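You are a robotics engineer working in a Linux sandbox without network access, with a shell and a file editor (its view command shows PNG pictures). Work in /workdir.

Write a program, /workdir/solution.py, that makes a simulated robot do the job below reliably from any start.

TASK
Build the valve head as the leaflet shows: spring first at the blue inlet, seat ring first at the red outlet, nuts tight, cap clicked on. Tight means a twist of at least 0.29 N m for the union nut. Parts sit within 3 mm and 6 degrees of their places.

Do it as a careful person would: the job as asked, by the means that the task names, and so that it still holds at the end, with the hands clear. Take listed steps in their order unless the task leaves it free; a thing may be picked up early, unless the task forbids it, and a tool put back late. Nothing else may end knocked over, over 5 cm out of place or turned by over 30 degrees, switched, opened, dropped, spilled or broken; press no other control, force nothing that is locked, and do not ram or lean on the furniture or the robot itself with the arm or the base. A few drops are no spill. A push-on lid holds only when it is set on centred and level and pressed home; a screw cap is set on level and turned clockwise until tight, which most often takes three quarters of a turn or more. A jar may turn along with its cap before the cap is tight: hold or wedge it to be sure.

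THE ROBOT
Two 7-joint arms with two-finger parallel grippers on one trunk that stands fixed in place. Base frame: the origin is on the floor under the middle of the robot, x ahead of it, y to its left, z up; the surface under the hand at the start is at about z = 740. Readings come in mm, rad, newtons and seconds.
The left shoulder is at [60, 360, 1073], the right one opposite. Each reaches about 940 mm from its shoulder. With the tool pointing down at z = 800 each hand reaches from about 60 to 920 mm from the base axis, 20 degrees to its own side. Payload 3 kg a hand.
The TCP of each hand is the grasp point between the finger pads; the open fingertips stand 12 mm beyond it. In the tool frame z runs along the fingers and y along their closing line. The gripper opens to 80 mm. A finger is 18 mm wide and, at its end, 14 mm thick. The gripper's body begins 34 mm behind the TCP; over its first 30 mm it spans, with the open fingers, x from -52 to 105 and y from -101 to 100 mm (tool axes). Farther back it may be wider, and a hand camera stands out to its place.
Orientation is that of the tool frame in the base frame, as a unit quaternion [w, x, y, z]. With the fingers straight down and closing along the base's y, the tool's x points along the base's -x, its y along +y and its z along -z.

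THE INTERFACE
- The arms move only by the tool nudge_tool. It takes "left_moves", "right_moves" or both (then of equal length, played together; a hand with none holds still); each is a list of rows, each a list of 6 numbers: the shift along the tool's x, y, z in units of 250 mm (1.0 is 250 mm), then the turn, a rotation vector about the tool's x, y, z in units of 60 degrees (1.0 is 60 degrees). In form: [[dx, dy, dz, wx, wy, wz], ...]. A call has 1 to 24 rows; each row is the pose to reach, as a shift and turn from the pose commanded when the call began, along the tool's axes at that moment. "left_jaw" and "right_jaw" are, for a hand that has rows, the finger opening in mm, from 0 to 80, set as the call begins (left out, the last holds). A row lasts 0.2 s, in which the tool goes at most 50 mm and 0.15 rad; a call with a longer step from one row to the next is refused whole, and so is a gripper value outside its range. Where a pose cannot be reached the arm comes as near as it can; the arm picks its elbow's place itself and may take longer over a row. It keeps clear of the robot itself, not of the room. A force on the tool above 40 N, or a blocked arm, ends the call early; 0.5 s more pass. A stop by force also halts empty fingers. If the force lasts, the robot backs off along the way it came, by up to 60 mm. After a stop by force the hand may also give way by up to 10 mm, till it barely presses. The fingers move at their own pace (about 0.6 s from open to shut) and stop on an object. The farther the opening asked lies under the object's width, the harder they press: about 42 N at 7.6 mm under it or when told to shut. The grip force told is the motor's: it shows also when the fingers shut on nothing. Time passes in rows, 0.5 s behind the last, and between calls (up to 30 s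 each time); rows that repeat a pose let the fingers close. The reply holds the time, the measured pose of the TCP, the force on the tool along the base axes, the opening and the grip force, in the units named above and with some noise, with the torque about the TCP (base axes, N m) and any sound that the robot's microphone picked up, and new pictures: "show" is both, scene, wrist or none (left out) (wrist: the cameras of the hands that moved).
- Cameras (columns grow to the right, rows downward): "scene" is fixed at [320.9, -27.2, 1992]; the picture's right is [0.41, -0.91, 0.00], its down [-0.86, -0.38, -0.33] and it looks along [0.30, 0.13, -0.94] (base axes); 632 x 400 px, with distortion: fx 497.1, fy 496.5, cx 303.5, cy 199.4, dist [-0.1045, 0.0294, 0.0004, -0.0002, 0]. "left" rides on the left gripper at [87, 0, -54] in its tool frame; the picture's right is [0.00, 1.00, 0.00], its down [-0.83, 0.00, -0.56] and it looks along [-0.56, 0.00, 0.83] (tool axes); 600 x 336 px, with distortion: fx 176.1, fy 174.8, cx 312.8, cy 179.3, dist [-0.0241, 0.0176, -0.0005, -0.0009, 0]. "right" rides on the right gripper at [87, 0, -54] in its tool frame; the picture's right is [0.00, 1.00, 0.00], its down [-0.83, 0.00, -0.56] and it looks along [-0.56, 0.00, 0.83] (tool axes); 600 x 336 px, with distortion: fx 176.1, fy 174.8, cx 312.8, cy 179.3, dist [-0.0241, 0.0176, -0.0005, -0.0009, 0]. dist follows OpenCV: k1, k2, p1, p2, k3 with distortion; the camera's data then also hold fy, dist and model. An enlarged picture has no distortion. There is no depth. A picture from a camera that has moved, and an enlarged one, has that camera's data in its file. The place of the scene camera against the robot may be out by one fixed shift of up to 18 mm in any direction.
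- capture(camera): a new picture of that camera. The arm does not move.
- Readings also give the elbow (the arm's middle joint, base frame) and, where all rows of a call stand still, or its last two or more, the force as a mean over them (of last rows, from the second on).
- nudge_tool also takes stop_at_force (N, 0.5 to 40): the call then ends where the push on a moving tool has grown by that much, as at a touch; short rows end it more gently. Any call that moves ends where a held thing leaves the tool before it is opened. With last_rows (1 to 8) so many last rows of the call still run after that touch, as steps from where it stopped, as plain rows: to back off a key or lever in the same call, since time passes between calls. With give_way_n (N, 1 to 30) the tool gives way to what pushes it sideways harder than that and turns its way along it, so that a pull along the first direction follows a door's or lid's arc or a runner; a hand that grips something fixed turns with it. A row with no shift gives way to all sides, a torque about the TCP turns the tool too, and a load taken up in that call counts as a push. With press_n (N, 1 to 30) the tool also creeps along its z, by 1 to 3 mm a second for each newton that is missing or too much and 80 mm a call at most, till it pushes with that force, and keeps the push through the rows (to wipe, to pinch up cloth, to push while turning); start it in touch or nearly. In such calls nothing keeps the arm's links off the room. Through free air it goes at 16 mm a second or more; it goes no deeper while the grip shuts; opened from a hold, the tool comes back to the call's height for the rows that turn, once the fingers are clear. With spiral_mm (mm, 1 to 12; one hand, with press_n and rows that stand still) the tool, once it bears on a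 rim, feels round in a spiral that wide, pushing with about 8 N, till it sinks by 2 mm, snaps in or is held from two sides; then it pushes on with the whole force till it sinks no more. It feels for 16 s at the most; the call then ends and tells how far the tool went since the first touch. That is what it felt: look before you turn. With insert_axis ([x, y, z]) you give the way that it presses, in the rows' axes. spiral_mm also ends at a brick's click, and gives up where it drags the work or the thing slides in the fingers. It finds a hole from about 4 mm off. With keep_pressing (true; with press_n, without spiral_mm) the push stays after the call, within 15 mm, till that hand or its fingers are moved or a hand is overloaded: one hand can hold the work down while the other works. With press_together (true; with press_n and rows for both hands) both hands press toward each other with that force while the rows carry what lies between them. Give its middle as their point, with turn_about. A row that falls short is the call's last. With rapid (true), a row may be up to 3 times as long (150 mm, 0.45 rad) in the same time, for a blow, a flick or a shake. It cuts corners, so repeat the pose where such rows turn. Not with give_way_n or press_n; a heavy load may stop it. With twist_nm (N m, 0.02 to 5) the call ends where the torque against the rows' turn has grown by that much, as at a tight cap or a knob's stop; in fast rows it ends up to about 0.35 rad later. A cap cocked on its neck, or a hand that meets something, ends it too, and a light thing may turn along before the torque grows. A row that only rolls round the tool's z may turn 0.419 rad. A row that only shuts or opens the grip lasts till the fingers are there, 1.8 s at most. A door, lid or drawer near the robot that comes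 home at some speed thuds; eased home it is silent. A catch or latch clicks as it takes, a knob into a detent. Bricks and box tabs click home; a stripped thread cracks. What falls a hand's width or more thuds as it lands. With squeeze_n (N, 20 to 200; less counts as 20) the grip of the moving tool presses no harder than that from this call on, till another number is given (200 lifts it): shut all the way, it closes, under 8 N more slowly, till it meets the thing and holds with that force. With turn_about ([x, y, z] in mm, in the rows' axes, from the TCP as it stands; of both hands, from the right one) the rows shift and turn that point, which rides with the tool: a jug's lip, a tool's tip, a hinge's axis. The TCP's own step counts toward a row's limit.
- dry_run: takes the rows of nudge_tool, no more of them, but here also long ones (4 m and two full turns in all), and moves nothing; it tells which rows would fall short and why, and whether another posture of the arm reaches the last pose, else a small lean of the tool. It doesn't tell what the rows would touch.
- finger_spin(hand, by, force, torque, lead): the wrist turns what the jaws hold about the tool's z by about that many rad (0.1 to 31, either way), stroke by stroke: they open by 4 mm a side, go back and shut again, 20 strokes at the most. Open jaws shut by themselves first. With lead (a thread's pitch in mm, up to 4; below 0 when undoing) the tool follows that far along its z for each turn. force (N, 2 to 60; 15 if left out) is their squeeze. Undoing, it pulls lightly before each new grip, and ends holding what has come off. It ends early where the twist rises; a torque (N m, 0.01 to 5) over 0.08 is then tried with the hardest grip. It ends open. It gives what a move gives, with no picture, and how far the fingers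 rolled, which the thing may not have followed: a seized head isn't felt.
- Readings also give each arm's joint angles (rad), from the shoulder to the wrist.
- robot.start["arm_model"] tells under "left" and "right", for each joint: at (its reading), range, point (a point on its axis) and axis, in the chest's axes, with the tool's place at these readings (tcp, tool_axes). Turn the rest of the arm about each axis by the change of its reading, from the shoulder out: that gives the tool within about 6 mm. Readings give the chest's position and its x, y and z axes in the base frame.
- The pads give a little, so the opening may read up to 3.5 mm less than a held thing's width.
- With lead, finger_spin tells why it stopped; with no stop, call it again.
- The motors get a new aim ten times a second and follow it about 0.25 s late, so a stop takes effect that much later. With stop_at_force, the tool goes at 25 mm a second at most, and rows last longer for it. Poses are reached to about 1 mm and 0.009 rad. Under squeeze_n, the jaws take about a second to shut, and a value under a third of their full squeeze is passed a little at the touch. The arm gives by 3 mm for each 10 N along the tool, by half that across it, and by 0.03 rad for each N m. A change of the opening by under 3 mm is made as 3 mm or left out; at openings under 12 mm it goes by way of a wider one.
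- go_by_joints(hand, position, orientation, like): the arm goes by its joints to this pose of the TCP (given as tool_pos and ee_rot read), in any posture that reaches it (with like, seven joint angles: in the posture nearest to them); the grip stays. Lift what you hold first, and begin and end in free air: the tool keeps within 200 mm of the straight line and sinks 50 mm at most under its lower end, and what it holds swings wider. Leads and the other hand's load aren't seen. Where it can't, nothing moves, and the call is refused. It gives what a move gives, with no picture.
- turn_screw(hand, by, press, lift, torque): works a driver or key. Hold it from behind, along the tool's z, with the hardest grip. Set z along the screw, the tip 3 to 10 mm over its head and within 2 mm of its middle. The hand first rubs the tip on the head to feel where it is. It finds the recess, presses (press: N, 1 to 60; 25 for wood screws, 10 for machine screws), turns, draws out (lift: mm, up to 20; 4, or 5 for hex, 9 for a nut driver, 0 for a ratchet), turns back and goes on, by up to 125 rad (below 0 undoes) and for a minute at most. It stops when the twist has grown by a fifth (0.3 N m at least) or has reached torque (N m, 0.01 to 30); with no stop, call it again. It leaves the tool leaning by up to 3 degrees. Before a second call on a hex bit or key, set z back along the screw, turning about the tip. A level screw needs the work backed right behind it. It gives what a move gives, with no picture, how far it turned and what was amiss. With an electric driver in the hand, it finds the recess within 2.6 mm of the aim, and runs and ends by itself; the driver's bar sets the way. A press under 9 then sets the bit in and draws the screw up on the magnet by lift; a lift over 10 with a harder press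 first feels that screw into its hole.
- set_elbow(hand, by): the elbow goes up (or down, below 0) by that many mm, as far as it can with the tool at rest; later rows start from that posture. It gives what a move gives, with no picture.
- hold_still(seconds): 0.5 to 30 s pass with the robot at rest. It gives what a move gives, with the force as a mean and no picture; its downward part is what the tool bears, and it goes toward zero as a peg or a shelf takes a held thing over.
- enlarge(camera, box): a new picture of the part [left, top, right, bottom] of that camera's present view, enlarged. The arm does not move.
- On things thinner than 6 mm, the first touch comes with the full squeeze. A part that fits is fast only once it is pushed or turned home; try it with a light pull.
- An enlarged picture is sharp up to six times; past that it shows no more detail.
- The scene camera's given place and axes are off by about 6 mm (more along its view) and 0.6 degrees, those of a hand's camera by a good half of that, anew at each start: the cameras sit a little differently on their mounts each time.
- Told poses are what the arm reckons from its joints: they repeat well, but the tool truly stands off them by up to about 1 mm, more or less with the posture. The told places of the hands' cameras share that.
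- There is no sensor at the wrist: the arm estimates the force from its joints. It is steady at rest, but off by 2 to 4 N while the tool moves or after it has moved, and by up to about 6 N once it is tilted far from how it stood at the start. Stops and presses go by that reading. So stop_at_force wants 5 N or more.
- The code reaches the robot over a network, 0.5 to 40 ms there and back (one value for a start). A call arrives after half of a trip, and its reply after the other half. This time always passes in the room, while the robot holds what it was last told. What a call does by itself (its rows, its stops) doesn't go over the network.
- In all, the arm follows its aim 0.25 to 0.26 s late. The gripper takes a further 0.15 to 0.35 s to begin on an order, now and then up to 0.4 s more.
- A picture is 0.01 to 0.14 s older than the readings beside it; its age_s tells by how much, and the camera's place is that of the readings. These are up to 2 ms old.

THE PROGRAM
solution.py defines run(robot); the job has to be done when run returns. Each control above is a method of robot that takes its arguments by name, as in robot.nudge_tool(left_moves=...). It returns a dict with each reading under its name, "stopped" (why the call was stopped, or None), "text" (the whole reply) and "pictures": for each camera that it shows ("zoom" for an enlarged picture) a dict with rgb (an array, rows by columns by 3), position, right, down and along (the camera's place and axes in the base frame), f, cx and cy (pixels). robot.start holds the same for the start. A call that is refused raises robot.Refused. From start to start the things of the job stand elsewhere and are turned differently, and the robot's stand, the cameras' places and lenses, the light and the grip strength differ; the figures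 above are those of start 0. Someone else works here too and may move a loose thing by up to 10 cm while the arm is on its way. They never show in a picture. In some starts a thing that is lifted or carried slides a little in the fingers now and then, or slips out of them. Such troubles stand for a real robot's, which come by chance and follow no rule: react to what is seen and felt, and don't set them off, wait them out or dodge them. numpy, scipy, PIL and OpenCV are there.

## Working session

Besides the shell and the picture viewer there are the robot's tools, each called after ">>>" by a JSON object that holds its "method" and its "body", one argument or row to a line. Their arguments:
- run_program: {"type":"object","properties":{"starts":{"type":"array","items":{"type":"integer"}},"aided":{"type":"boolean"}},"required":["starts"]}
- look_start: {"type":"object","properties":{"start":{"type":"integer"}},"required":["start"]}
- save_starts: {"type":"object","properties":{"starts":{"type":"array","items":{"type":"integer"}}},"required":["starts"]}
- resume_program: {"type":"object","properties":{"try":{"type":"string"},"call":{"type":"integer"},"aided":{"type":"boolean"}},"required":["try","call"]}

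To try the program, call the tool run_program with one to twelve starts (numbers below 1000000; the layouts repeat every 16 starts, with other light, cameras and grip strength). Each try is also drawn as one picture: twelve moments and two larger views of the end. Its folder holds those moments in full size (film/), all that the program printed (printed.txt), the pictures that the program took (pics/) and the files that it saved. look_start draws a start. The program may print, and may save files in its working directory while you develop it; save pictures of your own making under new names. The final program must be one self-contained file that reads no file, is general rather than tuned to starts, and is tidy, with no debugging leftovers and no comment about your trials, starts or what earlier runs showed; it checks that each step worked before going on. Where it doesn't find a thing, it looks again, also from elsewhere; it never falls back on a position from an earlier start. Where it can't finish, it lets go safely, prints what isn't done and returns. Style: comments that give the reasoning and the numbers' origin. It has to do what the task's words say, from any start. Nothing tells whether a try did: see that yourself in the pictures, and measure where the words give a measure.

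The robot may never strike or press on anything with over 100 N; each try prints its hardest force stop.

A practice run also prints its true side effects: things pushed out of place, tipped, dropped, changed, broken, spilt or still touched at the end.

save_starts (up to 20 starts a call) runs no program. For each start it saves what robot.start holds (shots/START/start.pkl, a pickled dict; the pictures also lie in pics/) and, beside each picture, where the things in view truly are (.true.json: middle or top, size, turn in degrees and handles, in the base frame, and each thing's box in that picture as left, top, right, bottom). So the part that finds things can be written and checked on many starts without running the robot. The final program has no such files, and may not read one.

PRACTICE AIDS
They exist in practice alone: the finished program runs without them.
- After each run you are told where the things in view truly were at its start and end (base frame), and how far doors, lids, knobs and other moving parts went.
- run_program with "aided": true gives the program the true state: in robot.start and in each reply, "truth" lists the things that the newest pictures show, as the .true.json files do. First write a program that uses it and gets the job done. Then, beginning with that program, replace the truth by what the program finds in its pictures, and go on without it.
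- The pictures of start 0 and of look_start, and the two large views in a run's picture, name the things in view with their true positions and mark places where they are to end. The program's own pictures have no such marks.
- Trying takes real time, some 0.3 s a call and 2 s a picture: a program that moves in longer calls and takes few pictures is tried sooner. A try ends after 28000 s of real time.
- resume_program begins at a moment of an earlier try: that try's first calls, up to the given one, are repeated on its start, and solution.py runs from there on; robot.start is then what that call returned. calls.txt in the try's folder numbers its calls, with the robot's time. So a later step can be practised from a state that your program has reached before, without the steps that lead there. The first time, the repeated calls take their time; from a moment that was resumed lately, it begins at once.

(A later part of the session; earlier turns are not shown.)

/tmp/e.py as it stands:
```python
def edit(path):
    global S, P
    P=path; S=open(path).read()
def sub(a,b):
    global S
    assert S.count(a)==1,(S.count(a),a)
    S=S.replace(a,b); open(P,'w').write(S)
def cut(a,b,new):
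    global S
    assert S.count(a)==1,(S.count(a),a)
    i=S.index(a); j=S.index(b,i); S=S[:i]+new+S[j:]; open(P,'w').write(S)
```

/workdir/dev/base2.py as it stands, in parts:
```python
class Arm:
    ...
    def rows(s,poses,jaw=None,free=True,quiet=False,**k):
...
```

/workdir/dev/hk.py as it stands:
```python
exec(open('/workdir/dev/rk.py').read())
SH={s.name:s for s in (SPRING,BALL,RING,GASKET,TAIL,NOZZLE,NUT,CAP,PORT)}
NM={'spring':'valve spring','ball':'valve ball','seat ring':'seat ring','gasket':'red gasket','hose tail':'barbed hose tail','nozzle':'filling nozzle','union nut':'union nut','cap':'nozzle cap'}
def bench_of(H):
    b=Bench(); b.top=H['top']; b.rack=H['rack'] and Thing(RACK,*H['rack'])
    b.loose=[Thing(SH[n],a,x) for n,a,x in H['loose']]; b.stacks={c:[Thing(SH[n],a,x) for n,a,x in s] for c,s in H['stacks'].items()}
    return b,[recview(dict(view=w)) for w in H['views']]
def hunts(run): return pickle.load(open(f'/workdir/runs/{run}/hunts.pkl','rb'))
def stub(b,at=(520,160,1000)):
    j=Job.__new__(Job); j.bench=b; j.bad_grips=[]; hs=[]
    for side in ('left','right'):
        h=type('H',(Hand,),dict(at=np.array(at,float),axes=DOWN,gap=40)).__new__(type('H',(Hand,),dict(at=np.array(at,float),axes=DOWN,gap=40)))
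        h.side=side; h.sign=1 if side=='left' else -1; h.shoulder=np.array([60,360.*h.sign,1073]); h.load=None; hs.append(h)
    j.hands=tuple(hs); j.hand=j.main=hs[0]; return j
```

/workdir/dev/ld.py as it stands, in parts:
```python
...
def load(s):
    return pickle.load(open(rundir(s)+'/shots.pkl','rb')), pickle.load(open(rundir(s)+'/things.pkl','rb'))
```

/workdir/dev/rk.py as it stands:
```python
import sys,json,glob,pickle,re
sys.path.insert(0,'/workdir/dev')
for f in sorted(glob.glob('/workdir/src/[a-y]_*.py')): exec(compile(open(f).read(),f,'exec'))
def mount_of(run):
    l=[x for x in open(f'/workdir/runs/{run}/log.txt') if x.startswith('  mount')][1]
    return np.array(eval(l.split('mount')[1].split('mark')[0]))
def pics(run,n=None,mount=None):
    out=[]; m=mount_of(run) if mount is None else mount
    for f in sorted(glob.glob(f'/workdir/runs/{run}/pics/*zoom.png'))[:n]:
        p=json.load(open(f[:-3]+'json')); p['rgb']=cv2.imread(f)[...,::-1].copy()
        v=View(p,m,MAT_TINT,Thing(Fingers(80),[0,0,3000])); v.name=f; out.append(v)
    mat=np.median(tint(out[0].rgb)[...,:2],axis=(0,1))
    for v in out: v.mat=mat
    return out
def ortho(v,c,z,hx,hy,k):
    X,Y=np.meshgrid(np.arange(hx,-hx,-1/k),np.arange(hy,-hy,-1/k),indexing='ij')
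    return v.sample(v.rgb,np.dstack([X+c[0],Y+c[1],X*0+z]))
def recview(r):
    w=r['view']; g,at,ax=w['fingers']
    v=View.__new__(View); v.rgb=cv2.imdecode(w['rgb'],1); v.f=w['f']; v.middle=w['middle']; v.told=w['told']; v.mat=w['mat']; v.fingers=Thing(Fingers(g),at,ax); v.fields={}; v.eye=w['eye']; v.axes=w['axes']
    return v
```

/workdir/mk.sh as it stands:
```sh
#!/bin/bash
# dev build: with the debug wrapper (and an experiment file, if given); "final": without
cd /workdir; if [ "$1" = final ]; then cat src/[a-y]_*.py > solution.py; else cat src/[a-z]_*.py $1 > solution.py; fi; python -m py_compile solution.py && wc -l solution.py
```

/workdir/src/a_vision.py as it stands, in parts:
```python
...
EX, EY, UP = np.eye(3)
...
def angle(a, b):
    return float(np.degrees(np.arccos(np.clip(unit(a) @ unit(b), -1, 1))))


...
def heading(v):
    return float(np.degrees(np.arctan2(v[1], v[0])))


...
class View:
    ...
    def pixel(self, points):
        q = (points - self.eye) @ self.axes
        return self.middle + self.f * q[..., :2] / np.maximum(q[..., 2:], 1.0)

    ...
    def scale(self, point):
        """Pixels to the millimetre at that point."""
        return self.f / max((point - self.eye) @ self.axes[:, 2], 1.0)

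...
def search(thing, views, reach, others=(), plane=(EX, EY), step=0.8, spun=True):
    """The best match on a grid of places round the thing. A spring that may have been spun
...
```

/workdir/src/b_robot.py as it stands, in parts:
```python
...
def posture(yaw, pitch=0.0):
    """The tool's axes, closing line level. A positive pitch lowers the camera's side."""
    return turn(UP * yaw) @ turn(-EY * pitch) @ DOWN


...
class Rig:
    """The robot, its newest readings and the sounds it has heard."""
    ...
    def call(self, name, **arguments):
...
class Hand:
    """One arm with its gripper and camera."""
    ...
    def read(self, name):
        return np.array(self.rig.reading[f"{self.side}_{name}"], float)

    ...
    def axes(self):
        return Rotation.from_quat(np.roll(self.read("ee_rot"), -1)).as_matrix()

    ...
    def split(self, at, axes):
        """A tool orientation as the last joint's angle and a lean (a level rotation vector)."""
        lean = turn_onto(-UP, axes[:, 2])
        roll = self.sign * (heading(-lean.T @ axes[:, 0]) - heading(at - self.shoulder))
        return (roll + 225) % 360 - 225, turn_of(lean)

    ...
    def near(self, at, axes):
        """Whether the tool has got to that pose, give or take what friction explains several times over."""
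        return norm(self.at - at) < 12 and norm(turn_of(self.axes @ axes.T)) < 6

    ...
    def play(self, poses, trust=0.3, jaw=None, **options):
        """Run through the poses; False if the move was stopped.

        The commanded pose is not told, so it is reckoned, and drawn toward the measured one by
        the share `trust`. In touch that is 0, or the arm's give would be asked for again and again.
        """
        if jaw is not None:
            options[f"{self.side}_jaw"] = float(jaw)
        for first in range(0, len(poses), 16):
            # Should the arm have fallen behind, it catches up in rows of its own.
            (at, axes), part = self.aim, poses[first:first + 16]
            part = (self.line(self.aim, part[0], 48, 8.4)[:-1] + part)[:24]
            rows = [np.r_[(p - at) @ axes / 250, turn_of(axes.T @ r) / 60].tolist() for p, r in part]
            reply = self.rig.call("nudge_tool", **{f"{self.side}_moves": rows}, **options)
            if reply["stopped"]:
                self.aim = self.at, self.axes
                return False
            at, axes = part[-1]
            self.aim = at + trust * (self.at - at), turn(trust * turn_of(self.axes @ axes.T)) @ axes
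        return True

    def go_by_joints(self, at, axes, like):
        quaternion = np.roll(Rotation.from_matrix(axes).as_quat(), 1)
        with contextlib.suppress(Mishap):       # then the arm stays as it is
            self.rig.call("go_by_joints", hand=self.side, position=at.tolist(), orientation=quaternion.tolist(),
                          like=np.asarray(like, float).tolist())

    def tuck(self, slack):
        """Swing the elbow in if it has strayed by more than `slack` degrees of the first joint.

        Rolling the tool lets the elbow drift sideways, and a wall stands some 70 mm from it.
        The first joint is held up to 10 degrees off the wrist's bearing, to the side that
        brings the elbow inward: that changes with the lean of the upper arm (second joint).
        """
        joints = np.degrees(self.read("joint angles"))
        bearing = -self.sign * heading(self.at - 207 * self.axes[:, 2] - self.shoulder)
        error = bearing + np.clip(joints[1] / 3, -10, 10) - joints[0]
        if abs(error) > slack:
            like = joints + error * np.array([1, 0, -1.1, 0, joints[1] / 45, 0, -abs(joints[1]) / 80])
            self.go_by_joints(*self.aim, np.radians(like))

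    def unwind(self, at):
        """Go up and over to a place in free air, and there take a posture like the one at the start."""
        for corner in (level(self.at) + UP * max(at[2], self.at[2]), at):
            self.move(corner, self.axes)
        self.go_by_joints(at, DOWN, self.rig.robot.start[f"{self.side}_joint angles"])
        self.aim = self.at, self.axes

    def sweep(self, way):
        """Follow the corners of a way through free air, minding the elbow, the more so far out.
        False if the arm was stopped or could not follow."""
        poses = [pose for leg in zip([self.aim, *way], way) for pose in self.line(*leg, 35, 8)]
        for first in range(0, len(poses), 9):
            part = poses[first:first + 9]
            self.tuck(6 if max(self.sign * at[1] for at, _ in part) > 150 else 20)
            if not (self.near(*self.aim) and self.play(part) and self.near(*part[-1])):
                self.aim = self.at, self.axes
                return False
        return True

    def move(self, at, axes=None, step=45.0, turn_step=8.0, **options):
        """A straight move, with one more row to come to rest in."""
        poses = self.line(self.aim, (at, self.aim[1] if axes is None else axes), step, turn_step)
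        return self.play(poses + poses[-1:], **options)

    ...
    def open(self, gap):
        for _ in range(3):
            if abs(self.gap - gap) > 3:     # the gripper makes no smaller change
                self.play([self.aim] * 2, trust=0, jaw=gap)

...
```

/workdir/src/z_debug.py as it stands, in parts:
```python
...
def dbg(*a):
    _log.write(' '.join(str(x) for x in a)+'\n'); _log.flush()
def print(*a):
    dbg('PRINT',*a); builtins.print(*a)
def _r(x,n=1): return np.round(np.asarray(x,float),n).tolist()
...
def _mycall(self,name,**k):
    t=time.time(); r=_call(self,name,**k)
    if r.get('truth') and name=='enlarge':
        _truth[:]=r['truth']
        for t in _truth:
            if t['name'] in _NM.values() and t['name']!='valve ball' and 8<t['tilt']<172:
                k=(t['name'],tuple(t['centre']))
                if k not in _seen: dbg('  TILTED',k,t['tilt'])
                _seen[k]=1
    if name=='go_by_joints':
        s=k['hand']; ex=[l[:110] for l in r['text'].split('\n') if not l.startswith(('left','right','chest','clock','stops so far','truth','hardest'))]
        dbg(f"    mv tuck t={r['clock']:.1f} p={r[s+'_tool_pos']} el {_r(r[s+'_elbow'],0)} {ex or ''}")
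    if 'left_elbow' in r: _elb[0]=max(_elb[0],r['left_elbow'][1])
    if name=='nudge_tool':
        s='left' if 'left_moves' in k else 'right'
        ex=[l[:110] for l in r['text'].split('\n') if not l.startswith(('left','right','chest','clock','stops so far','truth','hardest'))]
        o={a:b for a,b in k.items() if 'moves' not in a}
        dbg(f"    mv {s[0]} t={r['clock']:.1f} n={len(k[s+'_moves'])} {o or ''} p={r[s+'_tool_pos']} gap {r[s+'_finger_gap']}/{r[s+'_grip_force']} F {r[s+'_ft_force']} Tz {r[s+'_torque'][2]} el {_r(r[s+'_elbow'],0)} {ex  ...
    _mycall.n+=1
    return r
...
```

>>> {"method": "resume_program", "body": {
  "try": "036_start0",
  "call": 795
}}

```text
start 0: the program ran to its end; ended at 1409 s after 9 calls; force stops 0; side effects: none; picture: runs/037_start0/film.png
truly, at the start (base frame, mm): valve head body middle [628.0, -9.0, 773.0], turned 76.0 degrees; valve spring middle [554.0, 158.0, 750.0], turned 79.0 degrees; valve ball middle [714.0, 74.0, 751.0], turned -16.0 degrees; seat ring middle [615.0, 116.0, 746.0], turned -62.0 degrees; red gasket middle [837.0, 112.0, 756.0], turned -90.0 degrees; seat ring middle [616.0, 207.0, 746.0], turned 94.0 degrees; valve ball middle [680.0, 159.0, 751.0], turned 5.0 degrees; valve spring middle [739.0, 308.0, 750.0], turned -90.0 degrees; red gasket middle [832.0, 15.0, 755.0], turned -99.0 degrees; barbed hose tail middle [759.0, 147.0, 762.0], turned -56.0 degrees; filling nozzle middle [820.0, 202.0, 767.0], turned 100.0 degrees; union nut middle [561.0, 318.0, 749.0], turned 1.0 degrees; union nut middle [838.0, 287.0, 749.0], turned 31.0 degrees; nozzle cap middle [786.0, 433.0, 750.0], turned -148.0 degrees; coil nut middle [667.0, -207.0, 746.0], turned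 -90.0 degrees; coil nut middle [742.0, -207.0, 746.0], turned -90.0 degrees
truly, at the end (base frame, mm): valve head body middle [628.0, -9.0, 773.0], turned 76.0 degrees; valve spring middle [554.0, 158.0, 750.0], turned 79.0 degrees; valve ball middle [714.0, 74.0, 751.0], turned -16.0 degrees; seat ring middle [615.0, 116.0, 746.0], turned -62.0 degrees; red gasket middle [667.0, -14.0, 757.0], turned -99.0 degrees; seat ring middle [616.0, 207.0, 746.0], turned 94.0 degrees; valve ball middle [680.0, 159.0, 751.0], turned 5.0 degrees; valve spring middle [739.0, 308.0, 750.0], turned -90.0 degrees; red gasket middle [832.0, 15.0, 755.0], turned -99.0 degrees; barbed hose tail middle [507.0, -77.0, 762.0], turned -35.0 degrees; filling nozzle middle [538.0, -22.0, 752.0], turned 76.0 degrees; union nut middle [533.0, 332.0, 749.0], turned 72.0 degrees; union nut middle [838.0, 287.0, 749.0], turned 31.0 degrees; nozzle cap middle [786.0, 433.0, 750.0], turned -148.0 degrees; coil nut middle [667.0, -207.0, 746.0], turned -90.0 degrees
start [62.4, -0.4, -36.3, 128.5, 0.0, 51.6, 22.9] [528.9, 129.7, 1009.6] [132.8, 325.2, 1389.1]
like [26.0, -0.4, 3.7, 128.5, 0.3, 51.6, 23.1]
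after [62.4, -0.3, -36.3, 128.5, 0.1, 51.7, 22.9] [132.8, 325.2, 1389.1] 1400.7
after [62.4, -0.3, -36.3, 128.5, 0.1, 51.7, 22.9] [132.8, 325.2, 1389.1] 1402.5
after [62.4, -0.3, -36.3, 128.5, 0.1, 51.7, 22.9] [132.8, 325.2, 1389.1] 1404.2
mv [61.9, -2.8, -36.3, 131.0, -1.8, 51.2, 23.6] [519.8, 140.8, 1009.2] [127.0, 338.0, 1391.9]
mv [61.2, -5.2, -36.3, 133.3, -3.7, 50.9, 24.2] [512.1, 152.2, 1009.7] [120.8, 351.1, 1394.2]
mv [60.4, -7.7, -36.2, 135.5, -5.6, 50.8, 24.7] [504.0, 163.5, 1010.0] [114.0, 364.0, 1395.0]
mv [59.4, -10.2, -36.0, 137.9, -7.4, 50.6, 25.4] [494.9, 174.9, 1008.9] [107.0, 376.2, 1396.1]
mv [58.3, -12.7, -35.8, 139.9, -9.2, 50.7, 25.8] [487.3, 186.7, 1009.7] [99.0, 389.0, 1395.9]
mv [57.0, -15.2, -35.5, 142.1, -11.0, 50.8, 26.2] [478.9, 198.7, 1009.5] [89.8, 401.0, 1395.9]
```

```bash
cd /workdir; grep -h "elbow max" runs/031_*/log.txt; python - <<'EOF'
import pickle,glob,numpy as np
f=sorted(glob.glob('shots/*/start.pkl'))[0]
s=pickle.load(open(f,'rb'))
m=s['arm_model']
print(type(m['left']), m['left'].keys() if isinstance(m['left'],dict) else None)
for side in ('left','right'):
    for j in m[side]['joints']: print(side,np.degrees(j['range']).round(0),j['point'],j['axis'])
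EOF
grep -h "LEAN" runs/036_*/log.txt | awk '{print $2, $4, $5, $7,$8,$9,$10,$11,$12,$13}' | sort -n | tail -40
```

```text
elbow max 395.1 calls 938 real 769.2134561538696 cpu 84.990251844
elbow max 393.9 calls 691 real 641.0270256996155 cpu 61.31699413
elbow max 420.0 calls 916 real 753.4992599487305 cpu 83.438489118
elbow max 415.8 calls 864 real 699.3965184688568 cpu 68.93794972
elbow max 462.8 calls 833 real 698.0512626171112 cpu 60.433261695
elbow max 403.9 calls 804 real 510.2603385448456 cpu 90.663472093
elbow max 397.1 calls 665 real 600.5466024875641 cpu 54.249278411
elbow max 414.9 calls 690 real 483.5596194267273 cpu 86.147466867
elbow max 430.8 calls 822 real 678.3041951656342 cpu 67.937819643
elbow max 414.1 calls 844 real 747.9472093582153 cpu 70.999554789
<class 'dict'> dict_keys(['at', 'range', 'point', 'axis', 'slides', 'tcp', 'tool_axes'])
40 -148 True [3.0, 65.0, -16.0, 63.0, -25.0, 23.0, -119.0]
40 -162 True [31.0, 59.0, -18.0, 83.0, -21.0, 3.0, -133.0]
40 -60 True [13.0, 64.0, -25.0, 64.0, -9.0, 79.0, -49.0]
40 38 True [15.0, 34.0, 7.0, 112.0, 17.0, 70.0, 21.0]
40 41 True [26.0, 64.0, -5.0, 54.0, 31.0, 94.0, 25.0]
40 91 True [29.0, 51.0, -6.0, 82.0, 56.0, 58.0, 49.0]
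41 -8 True [31.0, 24.0, -6.0, 130.0, -9.0, 66.0, 3.0]
41 -8 True [32.0, 25.0, -7.0, 130.0, -8.0, 65.0, 2.0]
41 91 True [29.0, 54.0, -6.0, 80.0, 58.0, 58.0, 47.0]
48 -109 True [41.0, 32.0, -21.0, 125.0, -67.0, 41.0, -39.0]
48 -138 True [10.0, 72.0, -28.0, 59.0, -30.0, 26.0, -98.0]
48 -29 True [57.0, 30.0, -4.0, 120.0, -15.0, 76.0, -13.0]
48 -43 True [52.0, 33.0, 6.0, 115.0, -28.0, 78.0, -16.0]
48 -79 True [64.0, 24.0, -5.0, 132.0, -49.0, 59.0, -26.0]
48 -80 True [64.0, 26.0, -4.0, 131.0, -50.0, 58.0, -25.0]
48 -93 True [56.0, 25.0, 4.0, 130.0, -64.0, 57.0, -28.0]
48 -94 True [57.0, 31.0, 3.0, 128.0, -66.0, 56.0, -25.0]
50 -104 True [42.0, 33.0, -17.0, 119.0, -62.0, 48.0, -41.0]
50 -23 True [16.0, 25.0, -12.0, 129.0, -8.0, 74.0, -11.0]
50 -25 True [26.0, 46.0, -17.0, 96.0, -4.0, 87.0, -20.0]
50 -78 True [17.0, 55.0, -6.0, 78.0, -42.0, 76.0, -46.0]
52 -101 True [58.0, 27.0, -15.0, 132.0, -65.0, 51.0, -30.0]
52 -102 True [65.0, 27.0, -14.0, 131.0, -67.0, 51.0, -30.0]
52 -104 True [55.0, 25.0, -15.0, 137.0, -70.0, 49.0, -26.0]
52 -106 True [88.0, 45.0, -37.0, 108.0, -43.0, 41.0, -56.0]
52 -89 True [28.0, 47.0, -16.0, 100.0, -45.0, 60.0, -43.0]
52 76 True [16.0, 31.0, -5.0, 127.0, 52.0, 67.0, 20.0]
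52 90 True [11.0, 29.0, -5.0, 122.0, 60.0, 65.0, 32.0]
53 -19 True [24.0, 61.0, -14.0, 66.0, -3.0, 105.0, -17.0]
53 96 True [6.0, 45.0, 11.0, 94.0, 53.0, 62.0, 49.0]
54 -108 True [59.0, 26.0, -17.0, 134.0, -75.0, 49.0, -27.0]
54 -108 True [92.0, 47.0, -48.0, 134.0, -53.0, 27.0, -33.0]
54 61 True [14.0, 40.0, 6.0, 100.0, 34.0, 83.0, 31.0]
58 -84 True [54.0, 30.0, -11.0, 123.0, -51.0, 68.0, -29.0]
62 -56 True [27.0, 65.0, -16.0, 66.0, -26.0, 98.0, -39.0]
62 -59 True [37.0, 32.0, -10.0, 125.0, -33.0, 78.0, -20.0]
62 -65 True [39.0, 53.0, -12.0, 87.0, -35.0, 87.0, -35.0]
62 -88 True [39.0, 75.0, -26.0, 53.0, -34.0, 78.0, -59.0]
62 -98 True [29.0, 50.0, -18.0, 92.0, -56.0, 64.0, -46.0]
62 11 True [16.0, 66.0, -14.0, 58.0, 17.0, 120.0, 2.0]Traceback (most recent call last):
  File "<stdin>", line 7, in <module>
KeyError: 'joints'
```

```bash
cd /workdir; python - <<'EOF'
import pickle,glob,numpy as np
f=sorted(glob.glob('shots/*/start.pkl'))[0]
s=pickle.load(open(f,'rb'))
m=s['arm_model']
for side in ('left','right'):
    print(side,np.degrees(m[side]['range']).round(0).tolist()); print(m[side]['point']); print(m[side]['axis']); print(m[side]['at'], m[side]['tcp'], m[side]['tool_axes'])
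EOF
grep -h -B1 "mv tuck" runs/036_*/log.txt runs/031_*/log.txt | grep -v '^--' | python -c "
import sys,re
L=sys.stdin.read().splitlines(); import numpy as np
d=[]
for a,b in zip(L,L[1:]):
    if 'mv tuck' in b and ' t=' in a:
        d.append((float(re.search(r't=([\d.]+)',b)[1])-float(re.search(r't=([\d.]+)',a)[1]),b[:150]))
print(len(d),np.percentile([x for x,_ in d],[10,50,90,99]))
for x,b in sorted(d)[-8:]: print(round(x,1),b)
"
```

```text
left [[-164.0, 164.0], [-99.0, 99.0], [-164.0, 164.0], [6.0, 174.0], [-164.0, 164.0], [-33.0, 179.0], [-209.0, 119.0]]
[[60.0, 360.0, 0.0], [60.0, 360.0, 0.0], [45.1, 360.8, 315.6], [127.2, 354.7, 319.6], [476.4, 329.2, 141.5], [476.4, 329.2, 141.5], [564.0, 322.8, 34.3]]
[[0.0, 0.0, -1.0], [0.0527, 0.9986, 0.0], [0.0473, -0.0025, -0.9989], [0.0734, 0.9973, 0.001], [-0.7742, 0.0564, 0.6304], [0.0731, 0.9973, 0.0006], [0.0018, -0.0007, 1.0]]
[0.05271, -0.0473, 0.02077, 2.30034, 0.00052, 0.89047, 0.07278] [563.8, 322.9, -65.7] [[-1.0, 0.0003, 0.0018], [0.0003, 1.0, 0.0007], [-0.0018, 0.0007, -1.0]]
right [[-164.0, 164.0], [-99.0, 99.0], [-164.0, 164.0], [6.0, 174.0], [-164.0, 164.0], [-33.0, 179.0], [-209.0, 119.0]]
[[60.0, -360.0, 0.0], [60.0, -360.0, 0.0], [170.8, -324.5, 293.8], [241.7, -295.1, 263.5], [597.0, -150.0, 180.0], [597.0, -150.0, 180.0], [678.3, -116.2, 73.0]]
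[[0.0, 0.0, 1.0], [-0.3054, 0.9522, 0.0], [0.3506, 0.1125, 0.9297], [-0.3722, 0.9277, 0.0282], [0.8408, 0.3498, -0.413], [-0.3842, 0.9233, 0.0], [0.0002, 0.0001, -1.0]]
[0.31032, 0.37717, 0.07645, 1.62071, -0.03089, 1.14476, 0.3941] [678.3, -116.2, -27.0] [[-1.0, -0.0001, -0.0002], [-0.0001, 1.0, 0.0001], [0.0002, 0.0001, -1.0]]
1156 [0.9 1.1 1.5 1.9]
1.9     mv tuck t=1400.7 p=[528.5, 130.0, 1009.7] el [133.0, 325.0, 1389.0] 
2.0     mv tuck t=11.1 p=[517.5, 192.9, 1019.2] el [101.0, 343.0, 1396.0] 
2.0     mv tuck t=6.2 p=[450.7, -331.8, 1041.1] el [-2.0, -353.0, 1394.0] 
2.1     mv tuck t=542.3 p=[546.3, 95.8, 1009.4] el [155.0, 307.0, 1381.0] 
2.3     mv tuck t=1142.8 p=[665.2, -21.9, 825.4] el [309.0, 192.0, 1201.0] 
2.4     mv tuck t=176.2 p=[428.9, -34.2, 1020.8] el [124.0, 294.0, 1386.0] 
3.7     mv tuck t=627.0 p=[597.6, 426.5, 822.9] el [251.0, 416.0, 1332.0] 
5.4     mv tuck t=888.7 p=[658.4, -343.8, 1094.6] el [132.0, -361.0, 1392.0] 
```

```bash
cd /workdir; grep -l "set_elbow" dev/*.py src_v*/*.py 2>/dev/null; grep -B4 -A2 "mv tuck t=627.0" runs/03[16]_*/log.txt | cut -c1-220; cat > dev/x7.py <<'EOF'


def run(robot):
    rig=Rig(robot); h=Hand(rig,'left')
    J=lambda:(_r(np.degrees(h.read('joint angles')),0),_r(h.read('elbow'),0),_r(h.at),round(rig.reading['clock'],1))
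    h.move(np.array([620,200,900.]),posture(0))
    for at,yaw in (([620,200,900],80),([620,200,900],-120),([500,300,850],60),([480,300,850],-100),([700,0,850],40),([530,130,1010],60),([430,250,1010],-90)):
        h.move(np.array(at,float),posture(yaw)); builtins.print('at',*J())
        for by in (30,):
            try:
                r=rig.call('set_elbow',hand='left',by=by); builtins.print('   ',*J(),[l[:90] for l in r['text'].split('\n') if not l.startswith(('left','right','chest','clock','stops so far','truth','hardest'))])
            except Mishap as m: builtins.print(m)
EOF
./mk.sh dev/x7.py
```

```text
dev/x1.py
runs/031_start14/log.txt-> locate ['nozzle'] call 469 real 358
runs/031_start14/log.txt-> plan [] call 469 real 358
runs/031_start14/log.txt-  grip left [606.0, 424.0, 766.8] yaw -120 pitch 0 lack 0.0
runs/031_start14/log.txt-    mv l t=623.3 n=3  p=[598.2, 431.2, 829.1] gap 26.5/0.1 F [0.1, 0.1, -1.2] Tz -0.46 el [269.0, 162.0, 1227.0] 
runs/031_start14/log.txt:    mv tuck t=627.0 p=[597.6, 426.5, 822.9] el [251.0, 416.0, 1332.0] 
runs/031_start14/log.txt-    mv l t=629.3 n=9  p=[604.4, 423.9, 821.7] gap 26.5/0.1 F [-1.1, -1.5, -1.0] Tz -0.11 el [248.0, 463.0, 1320.0] 
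runs/031_start14/log.txt-    mv tuck t=631.1 p=[604.8, 424.3, 822.2] el [260.0, 375.0, 1331.0] 
1923 solution.py
```

>>> {"method": "run_program", "body": {
  "starts": [0],
  "aided": true
}}

```text
start 0: the program ran to its end; ended at 41 s after 20 calls; force stops 0; side effects: none; picture: runs/038_start0/film.png
truly, at the start (base frame, mm): valve head body middle [628.0, -9.0, 773.0], turned 76.0 degrees; valve spring middle [554.0, 158.0, 750.0], turned 79.0 degrees; valve ball middle [714.0, 74.0, 751.0], turned -16.0 degrees; seat ring middle [615.0, 116.0, 746.0], turned -62.0 degrees; red gasket middle [837.0, 112.0, 756.0], turned -90.0 degrees; seat ring middle [616.0, 207.0, 746.0], turned 94.0 degrees; valve ball middle [680.0, 159.0, 751.0], turned 5.0 degrees; valve spring middle [739.0, 308.0, 750.0], turned -90.0 degrees; red gasket middle [832.0, 15.0, 755.0], turned -99.0 degrees; barbed hose tail middle [759.0, 147.0, 762.0], turned -56.0 degrees; filling nozzle middle [820.0, 202.0, 767.0], turned 100.0 degrees; union nut middle [561.0, 318.0, 749.0], turned 1.0 degrees; union nut middle [838.0, 287.0, 749.0], turned 31.0 degrees; nozzle cap middle [786.0, 433.0, 750.0], turned -148.0 degrees; coil nut middle [667.0, -207.0, 746.0], turned -90.0 degrees; coil nut middle [742.0, -207.0, 746.0], turned -90.0 degrees
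truly, at the end (base frame, mm): valve head body middle [628.0, -9.0, 773.0], turned 76.0 degrees; valve spring middle [554.0, 158.0, 750.0], turned 79.0 degrees; valve ball middle [714.0, 74.0, 751.0], turned -16.0 degrees; seat ring middle [615.0, 116.0, 746.0], turned -62.0 degrees; red gasket middle [837.0, 112.0, 756.0], turned -90.0 degrees; seat ring middle [616.0, 207.0, 746.0], turned 94.0 degrees; valve ball middle [680.0, 159.0, 751.0], turned 5.0 degrees; valve spring middle [739.0, 308.0, 750.0], turned -90.0 degrees; red gasket middle [832.0, 15.0, 755.0], turned -99.0 degrees; barbed hose tail middle [759.0, 147.0, 762.0], turned -56.0 degrees; filling nozzle middle [820.0, 202.0, 767.0], turned 100.0 degrees; union nut middle [561.0, 318.0, 749.0], turned 1.0 degrees; union nut middle [838.0, 287.0, 749.0], turned 31.0 degrees; nozzle cap middle [786.0, 433.0, 750.0], turned -148.0 degrees; coil nut middle [667.0, -207.0, 746.0], turned -90.0 degrees; coil nut middle [742.0, -207.0, 746.0], turned -90.0 degrees
at [22.0, 19.0, -6.0, 120.0, 3.0, 41.0, 93.0] [232.0, 301.0, 1344.0] [620.1, 200.6, 900.4] 4.5
    [22.0, 19.0, -6.0, 120.0, 3.0, 41.0, 93.0] [232.0, 301.0, 1344.0] [620.1, 200.6, 900.4] 5.3 []
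at [-7.0, 21.0, 23.0, 120.0, -13.0, 41.0, -96.0] [246.0, 350.0, 1341.0] [620.2, 200.2, 899.9] 11.5
    [-7.0, 21.0, 23.0, 120.0, -13.0, 41.0, -96.0] [246.0, 350.0, 1341.0] [620.2, 199.9, 899.8] 12.3 []
at [10.0, 8.0, -2.0, 148.0, 1.0, 24.0, 67.0] [184.0, 341.0, 1375.0] [500.0, 300.0, 850.2] 18.2
    [10.0, 8.0, -2.0, 148.0, 1.0, 24.0, 67.0] [184.0, 341.0, 1375.0] [500.0, 300.0, 850.1] 19.0 []
at [-6.0, 6.0, 14.0, 152.0, -3.0, 23.0, -89.0] [173.0, 353.0, 1379.0] [480.0, 299.8, 849.8] 24.4
    [-6.0, 6.0, 14.0, 152.0, -3.0, 23.0, -89.0] [173.0, 353.0, 1379.0] [480.0, 299.8, 849.7] 25.2 []
at [31.0, 42.0, -4.0, 90.0, 3.0, 48.0, 52.0] [296.0, 223.0, 1253.0] [677.6, 30.5, 849.3] 30.6
    [31.0, 42.0, -4.0, 90.0, 3.0, 48.0, 51.0] [296.0, 224.0, 1253.0] [677.6, 30.4, 849.5] 31.4 []
at [31.0, -2.0, -10.0, 130.0, -0.0, 52.0, 70.0] [129.0, 336.0, 1391.0] [539.4, 179.0, 1010.0] 33.4
    [31.0, -2.0, -10.0, 130.0, -0.0, 52.0, 70.0] [129.0, 336.0, 1391.0] [539.3, 179.2, 1010.1] 34.2 []
at [38.0, -25.0, -27.0, 152.0, -14.0, 52.0, -73.0] [28.0, 432.0, 1390.0] [442.9, 283.4, 1009.8] 39.6
    [22.0, -23.0, -11.0, 152.0, -5.0, 51.0, -80.0] [20.0, 393.0, 1395.0] [443.9, 283.4, 1010.1] 40.8 []
```

```bash
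cd /workdir; cut -c1-330 runs/038_start0/log.txt | grep -v PRINT; cat dev/x1.py | head -40
```

```text
    mv l t=1.6 n=5  p=[619.8, 200.3, 899.5] gap 80.0/0.1 F [-3.3, 0.4, -0.1] Tz 0.07 el [237.0, 319.0, 1345.0] 
    mv l t=4.5 n=12  p=[620.1, 200.6, 900.4] gap 80.0/0.0 F [-1.1, -1.0, 0.0] Tz 0.01 el [232.0, 301.0, 1344.0] 
    mv l t=9.0 n=16  p=[620.3, 200.2, 900.1] gap 80.0/0.1 F [-1.5, -1.0, 0.1] Tz 0.1 el [241.0, 330.0, 1343.0] 
    mv l t=11.5 n=10  p=[620.2, 200.2, 899.9] gap 80.0/0.2 F [-1.8, -1.9, 0.5] Tz -0.01 el [246.0, 350.0, 1341.0] 
    mv l t=16.0 n=16  p=[536.0, 269.2, 865.6] gap 80.0/0.0 F [-1.8, -1.7, -1.2] Tz 0.09 el [197.0, 340.0, 1369.0] 
    mv l t=18.2 n=8  p=[500.0, 300.0, 850.2] gap 80.0/0.1 F [-0.5, -1.9, -0.5] Tz -0.01 el [184.0, 341.0, 1375.0] 
    mv l t=22.7 n=16  p=[485.2, 300.0, 849.6] gap 80.0/0.0 F [-0.5, -1.9, 0.8] Tz 0.1 el [176.0, 351.0, 1378.0] 
    mv l t=24.4 n=6  p=[480.0, 299.8, 849.8] gap 80.0/0.0 F [-1.9, 0.4, 1.4] Tz 0.13 el [173.0, 353.0, 1379.0] 
    mv l t=29.1 n=17  p=[632.9, 90.9, 849.7] gap 80.0/0.0 F [-1.8, -0.8, -0.9] Tz 0.05 el [275.0, 263.0, 1299.0] 
    mv l t=30.6 n=8  p=[677.6, 30.5, 849.3] gap 80.0/0.0 F [-3.1, -1.7, 0.3] Tz -0.05 el [296.0, 223.0, 1253.0] 
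    mv l t=33.4 n=7  p=[539.4, 179.0, 1010.0] gap 80.0/0.1 F [-2.3, -2.0, 0.4] Tz 0.01 el [129.0, 336.0, 1391.0] 
    mv l t=37.9 n=16  p=[471.3, 268.7, 1009.7] gap 80.0/0.1 F [-0.2, -0.7, 1.3] Tz 0.2 el [54.0, 398.0, 1397.0] 
    mv l t=39.6 n=6  p=[442.9, 283.4, 1009.8] gap 80.0/0.2 F [-2.2, 0.2, 0.0] Tz 0.06 el [28.0, 432.0, 1390.0] 

def run(robot):
    job=Job(robot); job.use(job.hands[0]); h=job.hand
    def show(tag):
        e=h.read('elbow')-h.shoulder; w=h.at-207*h.axes[:,2]-h.shoulder
        n=unit(np.cross(UP,w))
        print(tag,'roll',round(h.split(h.at,h.axes)[0]),'el',_r(h.read('elbow'),0),'out',round(e@n),'q',_r(np.degrees(h.read('joint angles')),0))
    print(robot.start['pictures']['scene']['position'], job.hands[1].read('elbow'))
    print([ (j['at'],j['range']) for j in robot.start['arm_model']['left']['joints']] if 'joints' in robot.start['arm_model']['left'] else robot.start['arm_model']['left'])
    show('start')
    p=np.array([600,120,950.])
    for yaw in (0,-60,-120,-180,-120,-60,0,60,0):
        h.move(p,posture(yaw)); show(f'yaw {yaw}')
    h.move(p,posture(-150)); show('yaw -150')
    r=job.rig.call('set_elbow',hand='left',by=100); show('set'); print(r['text'][:300])
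    h.move(p+[0,0,-30],posture(-150)); show('down')
    for k in range(3):
        h.play([h.aim]*10); show('wait')
    h.move(p+[50,50,-30],posture(-150)); show('side')
    h.move(p,posture(0)); show('yaw 0')
    r=job.rig.call('set_elbow',hand='left',by=100); show('set'); print(r['text'][:300])
    h.move(p,posture(-100)); show('yaw -100')
    h.move(p,posture(60)); show('yaw 60')
```

```bash
cd /workdir; cat runs/038_start0/calls.txt | cut -c1-200; cat > dev/x7.py <<'EOF'


def run(robot):
    rig=Rig(robot); h=Hand(rig,'left')
    h.move(np.array([480,300,850.]),posture(-100))
    _c=Rig.call
    def c(self,name,**k):
        r=_c(self,name,**k); builtins.print(name,np.round(np.array(k['left_moves'])*[250,250,250,60,60,60]).tolist(),r['stopped'],[l for l in r['text'].split('\n') if not l.startswith(('right','truth'))]); return r
    Rig.call=c
    h.move(np.array([700,0,850.]),posture(40))
EOF
./mk.sh dev/x7.py
```

```text
1 1.6 s nudge_tool
2 4.5 s nudge_tool
3 5.3 s set_elbow
4 9.0 s nudge_tool
5 11.5 s nudge_tool
6 12.3 s set_elbow
7 16.0 s nudge_tool
8 18.2 s nudge_tool
9 19.0 s set_elbow
10 22.7 s nudge_tool
11 24.4 s nudge_tool
12 25.2 s set_elbow
13 29.1 s nudge_tool
14 30.6 s nudge_tool
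15 31.4 s set_elbow
16 33.4 s nudge_tool
17 34.2 s set_elbow
18 37.9 s nudge_tool
19 39.6 s nudge_tool
20 40.8 s set_elbow
1921 solution.py
```

>>> {"method": "run_program", "body": {
  "starts": [0],
  "aided": true
}}

```text
start 0: the program ran to its end; ended at 9 s after 3 calls; force stops 0; side effects: none; picture: runs/039_start0/film.png
truly, at the start (base frame, mm): valve head body middle [628.0, -9.0, 773.0], turned 76.0 degrees; valve spring middle [554.0, 158.0, 750.0], turned 79.0 degrees; valve ball middle [714.0, 74.0, 751.0], turned -16.0 degrees; seat ring middle [615.0, 116.0, 746.0], turned -62.0 degrees; red gasket middle [837.0, 112.0, 756.0], turned -90.0 degrees; seat ring middle [616.0, 207.0, 746.0], turned 94.0 degrees; valve ball middle [680.0, 159.0, 751.0], turned 5.0 degrees; valve spring middle [739.0, 308.0, 750.0], turned -90.0 degrees; red gasket middle [832.0, 15.0, 755.0], turned -99.0 degrees; barbed hose tail middle [759.0, 147.0, 762.0], turned -56.0 degrees; filling nozzle middle [820.0, 202.0, 767.0], turned 100.0 degrees; union nut middle [561.0, 318.0, 749.0], turned 1.0 degrees; union nut middle [838.0, 287.0, 749.0], turned 31.0 degrees; nozzle cap middle [786.0, 433.0, 750.0], turned -148.0 degrees; coil nut middle [667.0, -207.0, 746.0], turned -90.0 degrees; coil nut middle [742.0, -207.0, 746.0], turned -90.0 degrees
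truly, at the end (base frame, mm): valve head body middle [628.0, -9.0, 773.0], turned 76.0 degrees; valve spring middle [554.0, 158.0, 750.0], turned 79.0 degrees; valve ball middle [714.0, 74.0, 751.0], turned -16.0 degrees; seat ring middle [615.0, 116.0, 746.0], turned -62.0 degrees; red gasket middle [837.0, 112.0, 756.0], turned -90.0 degrees; seat ring middle [616.0, 207.0, 746.0], turned 94.0 degrees; valve ball middle [680.0, 159.0, 751.0], turned 5.0 degrees; valve spring middle [739.0, 308.0, 750.0], turned -90.0 degrees; red gasket middle [832.0, 15.0, 755.0], turned -99.0 degrees; barbed hose tail middle [759.0, 147.0, 762.0], turned -56.0 degrees; filling nozzle middle [820.0, 202.0, 767.0], turned 100.0 degrees; union nut middle [561.0, 318.0, 749.0], turned 1.0 degrees; union nut middle [838.0, 287.0, 749.0], turned 31.0 degrees; nozzle cap middle [786.0, 433.0, 750.0], turned -148.0 degrees; coil nut middle [667.0, -207.0, 746.0], turned -90.0 degrees; coil nut middle [742.0, -207.0, 746.0], turned -90.0 degrees
nudge_tool [[-6.0, 6.0, 0.0, 0.0, 0.0, -3.0], [-11.0, 12.0, 0.0, 0.0, 0.0, -5.0], [-22.0, 23.0, 0.0, 0.0, 0.0, -11.0], [-34.0, 35.0, 0.0, 0.0, 0.0, -17.0], [-45.0, 47.0, 0.0, 0.0, 0.0, -22.0], [-56.0, 58.0, 0.0, 0.0, 0.0, -28.0], [-67.0, 70.0, 0.0, 0.0, 0.0, -34.0], [-78.0, 82.0, 0.0, 0.0, 0.0, -40.0], [-89.0, 94.0, 0.0, 0.0, 0.0, -46.0], [-101.0, 105.0, 0.0, 0.0, 0.0, -52.0], [-112.0, 117.0, 0.0, 0.0, 0.0, -58.0], [-123.0, 129.0, 0.0, 0.0, 0.0, -64.0], [-134.0, 140.0, 0.0, 0.0, 0.0, -70.0], [-145.0, 152.0, 0.0, 0.0, 0.0, -76.0], [-157.0, 164.0, 0.0, 0.0, 0.0, -83.0], [-168.0, 175.0, 0.0, 0.0, 0.0, -89.0], [-179.0, 187.0, 0.0, -0.0, -0.0, -95.0]] None ['clock: 7.3', 'left_tool_pos: [633.1, 91.9, 850.2]', 'left_ee_rot: [-0.001, 0.042, 0.999, -0.001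]', 'left_ft_force: [-1.0, -0.1, 0.8]', 'left_torque: [-0.05, 0.1, 0.06]', 'left_finger_gap: 80.0', 'left_grip_force: 0.0', 'left_joint angles: [0.532, 0.553, -0.099, 1.895, 0.084, 0.698, 0.298]', 'left_elbow: [267.1, 247.1, 1299.0]', "left joints allow a turn about the tool's z of: [4.538, -2.269]", 'chest position: [-0.2, 0.2, 1073.0]', 'chest axes: [[1.0, 0.0, 0.0001], [0.0, 1.0, -0.0001], [-0.0001, 0.0001, 1.0]]']
nudge_tool [[-11.0, -12.0, 0.0, -0.0, -0.0, -6.0], [-21.0, -25.0, 0.0, -0.0, -0.0, -13.0], [-32.0, -37.0, 0.0, -0.0, -0.0, -19.0], [-43.0, -49.0, 0.0, -0.0, -0.0, -25.0], [-53.0, -61.0, 0.0, -0.0, -0.0, -32.0], [-64.0, -73.0, 0.0, -0.0, -0.0, -38.0], [-74.0, -86.0, 0.0, -0.0, -0.0, -45.0], [-74.0, -86.0, 0.0, -0.0, -0.0, -45.0]] None ['clock: 8.9', 'left_tool_pos: [678.3, 30.1, 849.4]', 'left_ee_rot: [0.001, -0.218, 0.976, 0.002]', 'left_ft_force: [-2.2, 0.0, 0.7]', 'left_torque: [0.16, -0.15, 0.05]', 'left_finger_gap: 80.0', 'left_grip_force: 0.2', 'left_joint angles: [0.642, 0.742, -0.182, 1.571, 0.161, 0.845, 0.84]', 'left_elbow: [288.1, 208.2, 1251.1]', 'left hand out of reach, approached as far as the arm can: row 5 (row 5: the arm would meet the other arm; short by 5.0 mm and 0.035 rad)', "left joints allow a turn about the tool's z of: [4.887, -1.222]", 'chest position: [-0.0, -0.0, 1073.0]', 'chest axes: [[1.0, 0.0, -0.0001], [0.0, 1.0, 0.0001], [0.0001, -0.0001, 1.0]]']
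```

```bash
cd /workdir; cp -r src src_v5; python - <<'EOF'
exec(open('/workdir/dev/e.py').read())
edit('src/b_robot.py')
sub('''        """Run through the poses; False if the move was stopped.
''','''        """Run through the poses; False if the move was stopped or a pose was out of reach.
''')
sub('''            if reply["stopped"]:
''','''            if reply["stopped"] or "out of reach" in reply["text"]:
''')
cut('''    def tuck(self, slack):''','''    def unwind(''','''    def tuck(self, slack):
        """Swing the elbow in if it has strayed by more than `slack` degrees of the first joint.
        False if it is still astray, as it stays while the upper arm stands upright.

        Rolling the tool lets the elbow drift sideways, and a wall stands some 70 mm from it.
        The first joint is held up to 10 degrees off the wrist's bearing, to the side that
        brings the elbow inward: that changes with the lean of the upper arm (second joint).
        """
        if angle(self.axes[:, 2], -UP) > 27 and self.sign * self.read("elbow")[1] < 385:
            return True     # with the tool leaning far, the arm may need its elbow where it has put it
        joints = np.full(7, np.inf)
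        for _ in range(4):
            before, joints = joints, np.degrees(self.read("joint angles"))
            bearing = -self.sign * heading(self.at - 207 * self.axes[:, 2] - self.shoulder)
            error = bearing + np.clip(joints[1] / 3, -10, 10) - joints[0]
            if abs(error) < slack or abs(joints[0] - before[0]) < 3:
                break
            # In steps of 25 degrees at most, so that the tool hardly leaves its place.
            change = np.clip(error, -25, 25) * np.array([1, 0, -1.1, 0, joints[1] / 45, 0, -abs(joints[1]) / 80])
            self.go_by_joints(*self.aim, np.radians(joints + change))
        return abs(error) < slack + 8

''')
cut('''        for first in range(0, len(poses), 9):
            part = poses[first:first + 9]''','''            if not (self.near(*self.aim)''','''        while poses:
            count = 9 if self.tuck(6 if max(self.sign * at[1] for at, _ in poses) > 150 else 20) else 3
            part, poses = poses[:count], poses[count:]
''')
edit('src/z_debug.py')
sub('''        dbg(f"    mv tuck t={r['clock']:.1f} p={r[s+'_tool_pos']} el''','''        dbg(f"    mv tuck t={r['clock']:.1f} p={r[s+'_tool_pos']} q {_r(np.degrees(r[s+'_joint angles'][:3]),0)} like {_r(np.degrees(k['like'][:3]),0)} el''')
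sub('''        ex=[l[:110] for l in r['text'].split('\\n') if not l.startswith(('left','right','chest','clock','stops so far','truth','hardest'))]
        o=''','''        ex=[l[:150] for l in r['text'].split('\\n') if not l.startswith(('left_','right_','left joints','right joints','chest','clock','stops so far','truth','hardest'))]
        o=''')
EOF
grep -n "near(" src/*.py; python - <<'EOF'
exec(open('/workdir/dev/hk.py').read())
Hs=hunts('036_start0')
for i,H in enumerate(Hs): print(i,H['shape'],H['near'].round(0),H['reach'],len(H['views']),[(t['centre'],t['tilt']) for t in H['truth'] if t['name']==NM[H['shape']]])
EOF
```

```text
src/b_robot.py:140:    def near(self, at, axes):
src/b_robot.py:219:            if not (self.near(*self.aim) and self.play(part) and self.near(*part[-1])):
src/z_debug.py:37:def _mynear(self,at,axes):
src/z_debug.py:40:    return _near(self,at,axes)
0 hose tail [623. -55. 760.] 58 3 [([613.0, -69.0, 828.0], 0)]
1 gasket [645.  35. 760.] 58 3 [([667.0, -14.0, 757.0], 74), ([832.0, 15.0, 755.0], 3)]
2 gasket [623. -55. 760.] 58 3 [([667.0, -14.0, 757.0], 74), ([832.0, 15.0, 755.0], 3)]
3 gasket [662. -13. 760.] 50 3 [([667.0, -14.0, 757.0], 74), ([832.0, 15.0, 755.0], 3)]
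4 gasket [680.  82. 760.] 28 3 [([667.0, -14.0, 757.0], 74), ([832.0, 15.0, 755.0], 3)]
5 gasket [645.  35. 760.] 58 3 [([667.0, -14.0, 757.0], 74), ([832.0, 15.0, 755.0], 3)]
6 gasket [624. -55. 760.] 58 3 [([667.0, -14.0, 757.0], 74), ([832.0, 15.0, 755.0], 3)]
7 gasket [662. -13. 760.] 50 3 [([667.0, -14.0, 757.0], 74), ([832.0, 15.0, 755.0], 3)]
8 gasket [645.  35. 760.] 58 3 [([667.0, -14.0, 757.0], 74), ([832.0, 15.0, 755.0], 3)]
9 gasket [624. -55. 760.] 58 3 [([667.0, -14.0, 757.0], 74), ([832.0, 15.0, 755.0], 3)]
10 gasket [662. -13. 760.] 50 3 [([667.0, -14.0, 757.0], 74), ([832.0, 15.0, 755.0], 3)]
11 gasket [680.  80. 760.] 28 3 [([667.0, -14.0, 757.0], 74), ([832.0, 15.0, 755.0], 3)]
12 gasket [ 842. -374.  760.] 28 3 [([667.0, -14.0, 757.0], 74), ([832.0, 15.0, 755.0], 3)]
13 gasket [645.  35. 760.] 58 3 [([667.0, -14.0, 757.0], 74), ([832.0, 15.0, 755.0], 3)]
14 gasket [624. -55. 760.] 58 3 [([667.0, -14.0, 757.0], 74), ([832.0, 15.0, 755.0], 3)]
15 gasket [662. -13. 760.] 50 3 [([667.0, -14.0, 757.0], 74), ([832.0, 15.0, 755.0], 3)]
16 gasket [645.  35. 760.] 58 3 [([667.0, -14.0, 757.0], 74), ([832.0, 15.0, 755.0], 3)]
17 gasket [624. -55. 760.] 58 3 [([667.0, -14.0, 757.0], 74), ([832.0, 15.0, 755.0], 3)]
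18 gasket [662. -13. 760.] 50 3 [([667.0, -14.0, 757.0], 74), ([832.0, 15.0, 755.0], 3)]
19 nozzle [550. -20. 760.] 28 3 [([538.0, -22.0, 752.0], 104)]
20 seat ring [615. 116. 760.] 24 3 [([673.0, 86.0, 746.0], 0), ([616.0, 207.0, 746.0], 0)]
```

```bash
cd /workdir; python - <<'EOF'
exec(open('/workdir/dev/hk.py').read())
Hs=hunts('036_start0'); rows=[]
for i in (1,2,3,7):
    b,V=bench_of(Hs[i]); r=[]
    for v in V:
        c=v.pixel(np.array([667,-14,757.])); k=330/(130*v.scale(np.array([667,-14,757.])))
        r.append(cv2.warpAffine(v.rgb,np.array([[k,0,165-k*c[0]],[0,k,165-k*c[1]]]),(330,330)))
    rows.append(np.vstack(r))
cv2.imwrite('/tmp/a.png',np.hstack(rows)[...,::-1])
EOF
```

```text
(no output)
```

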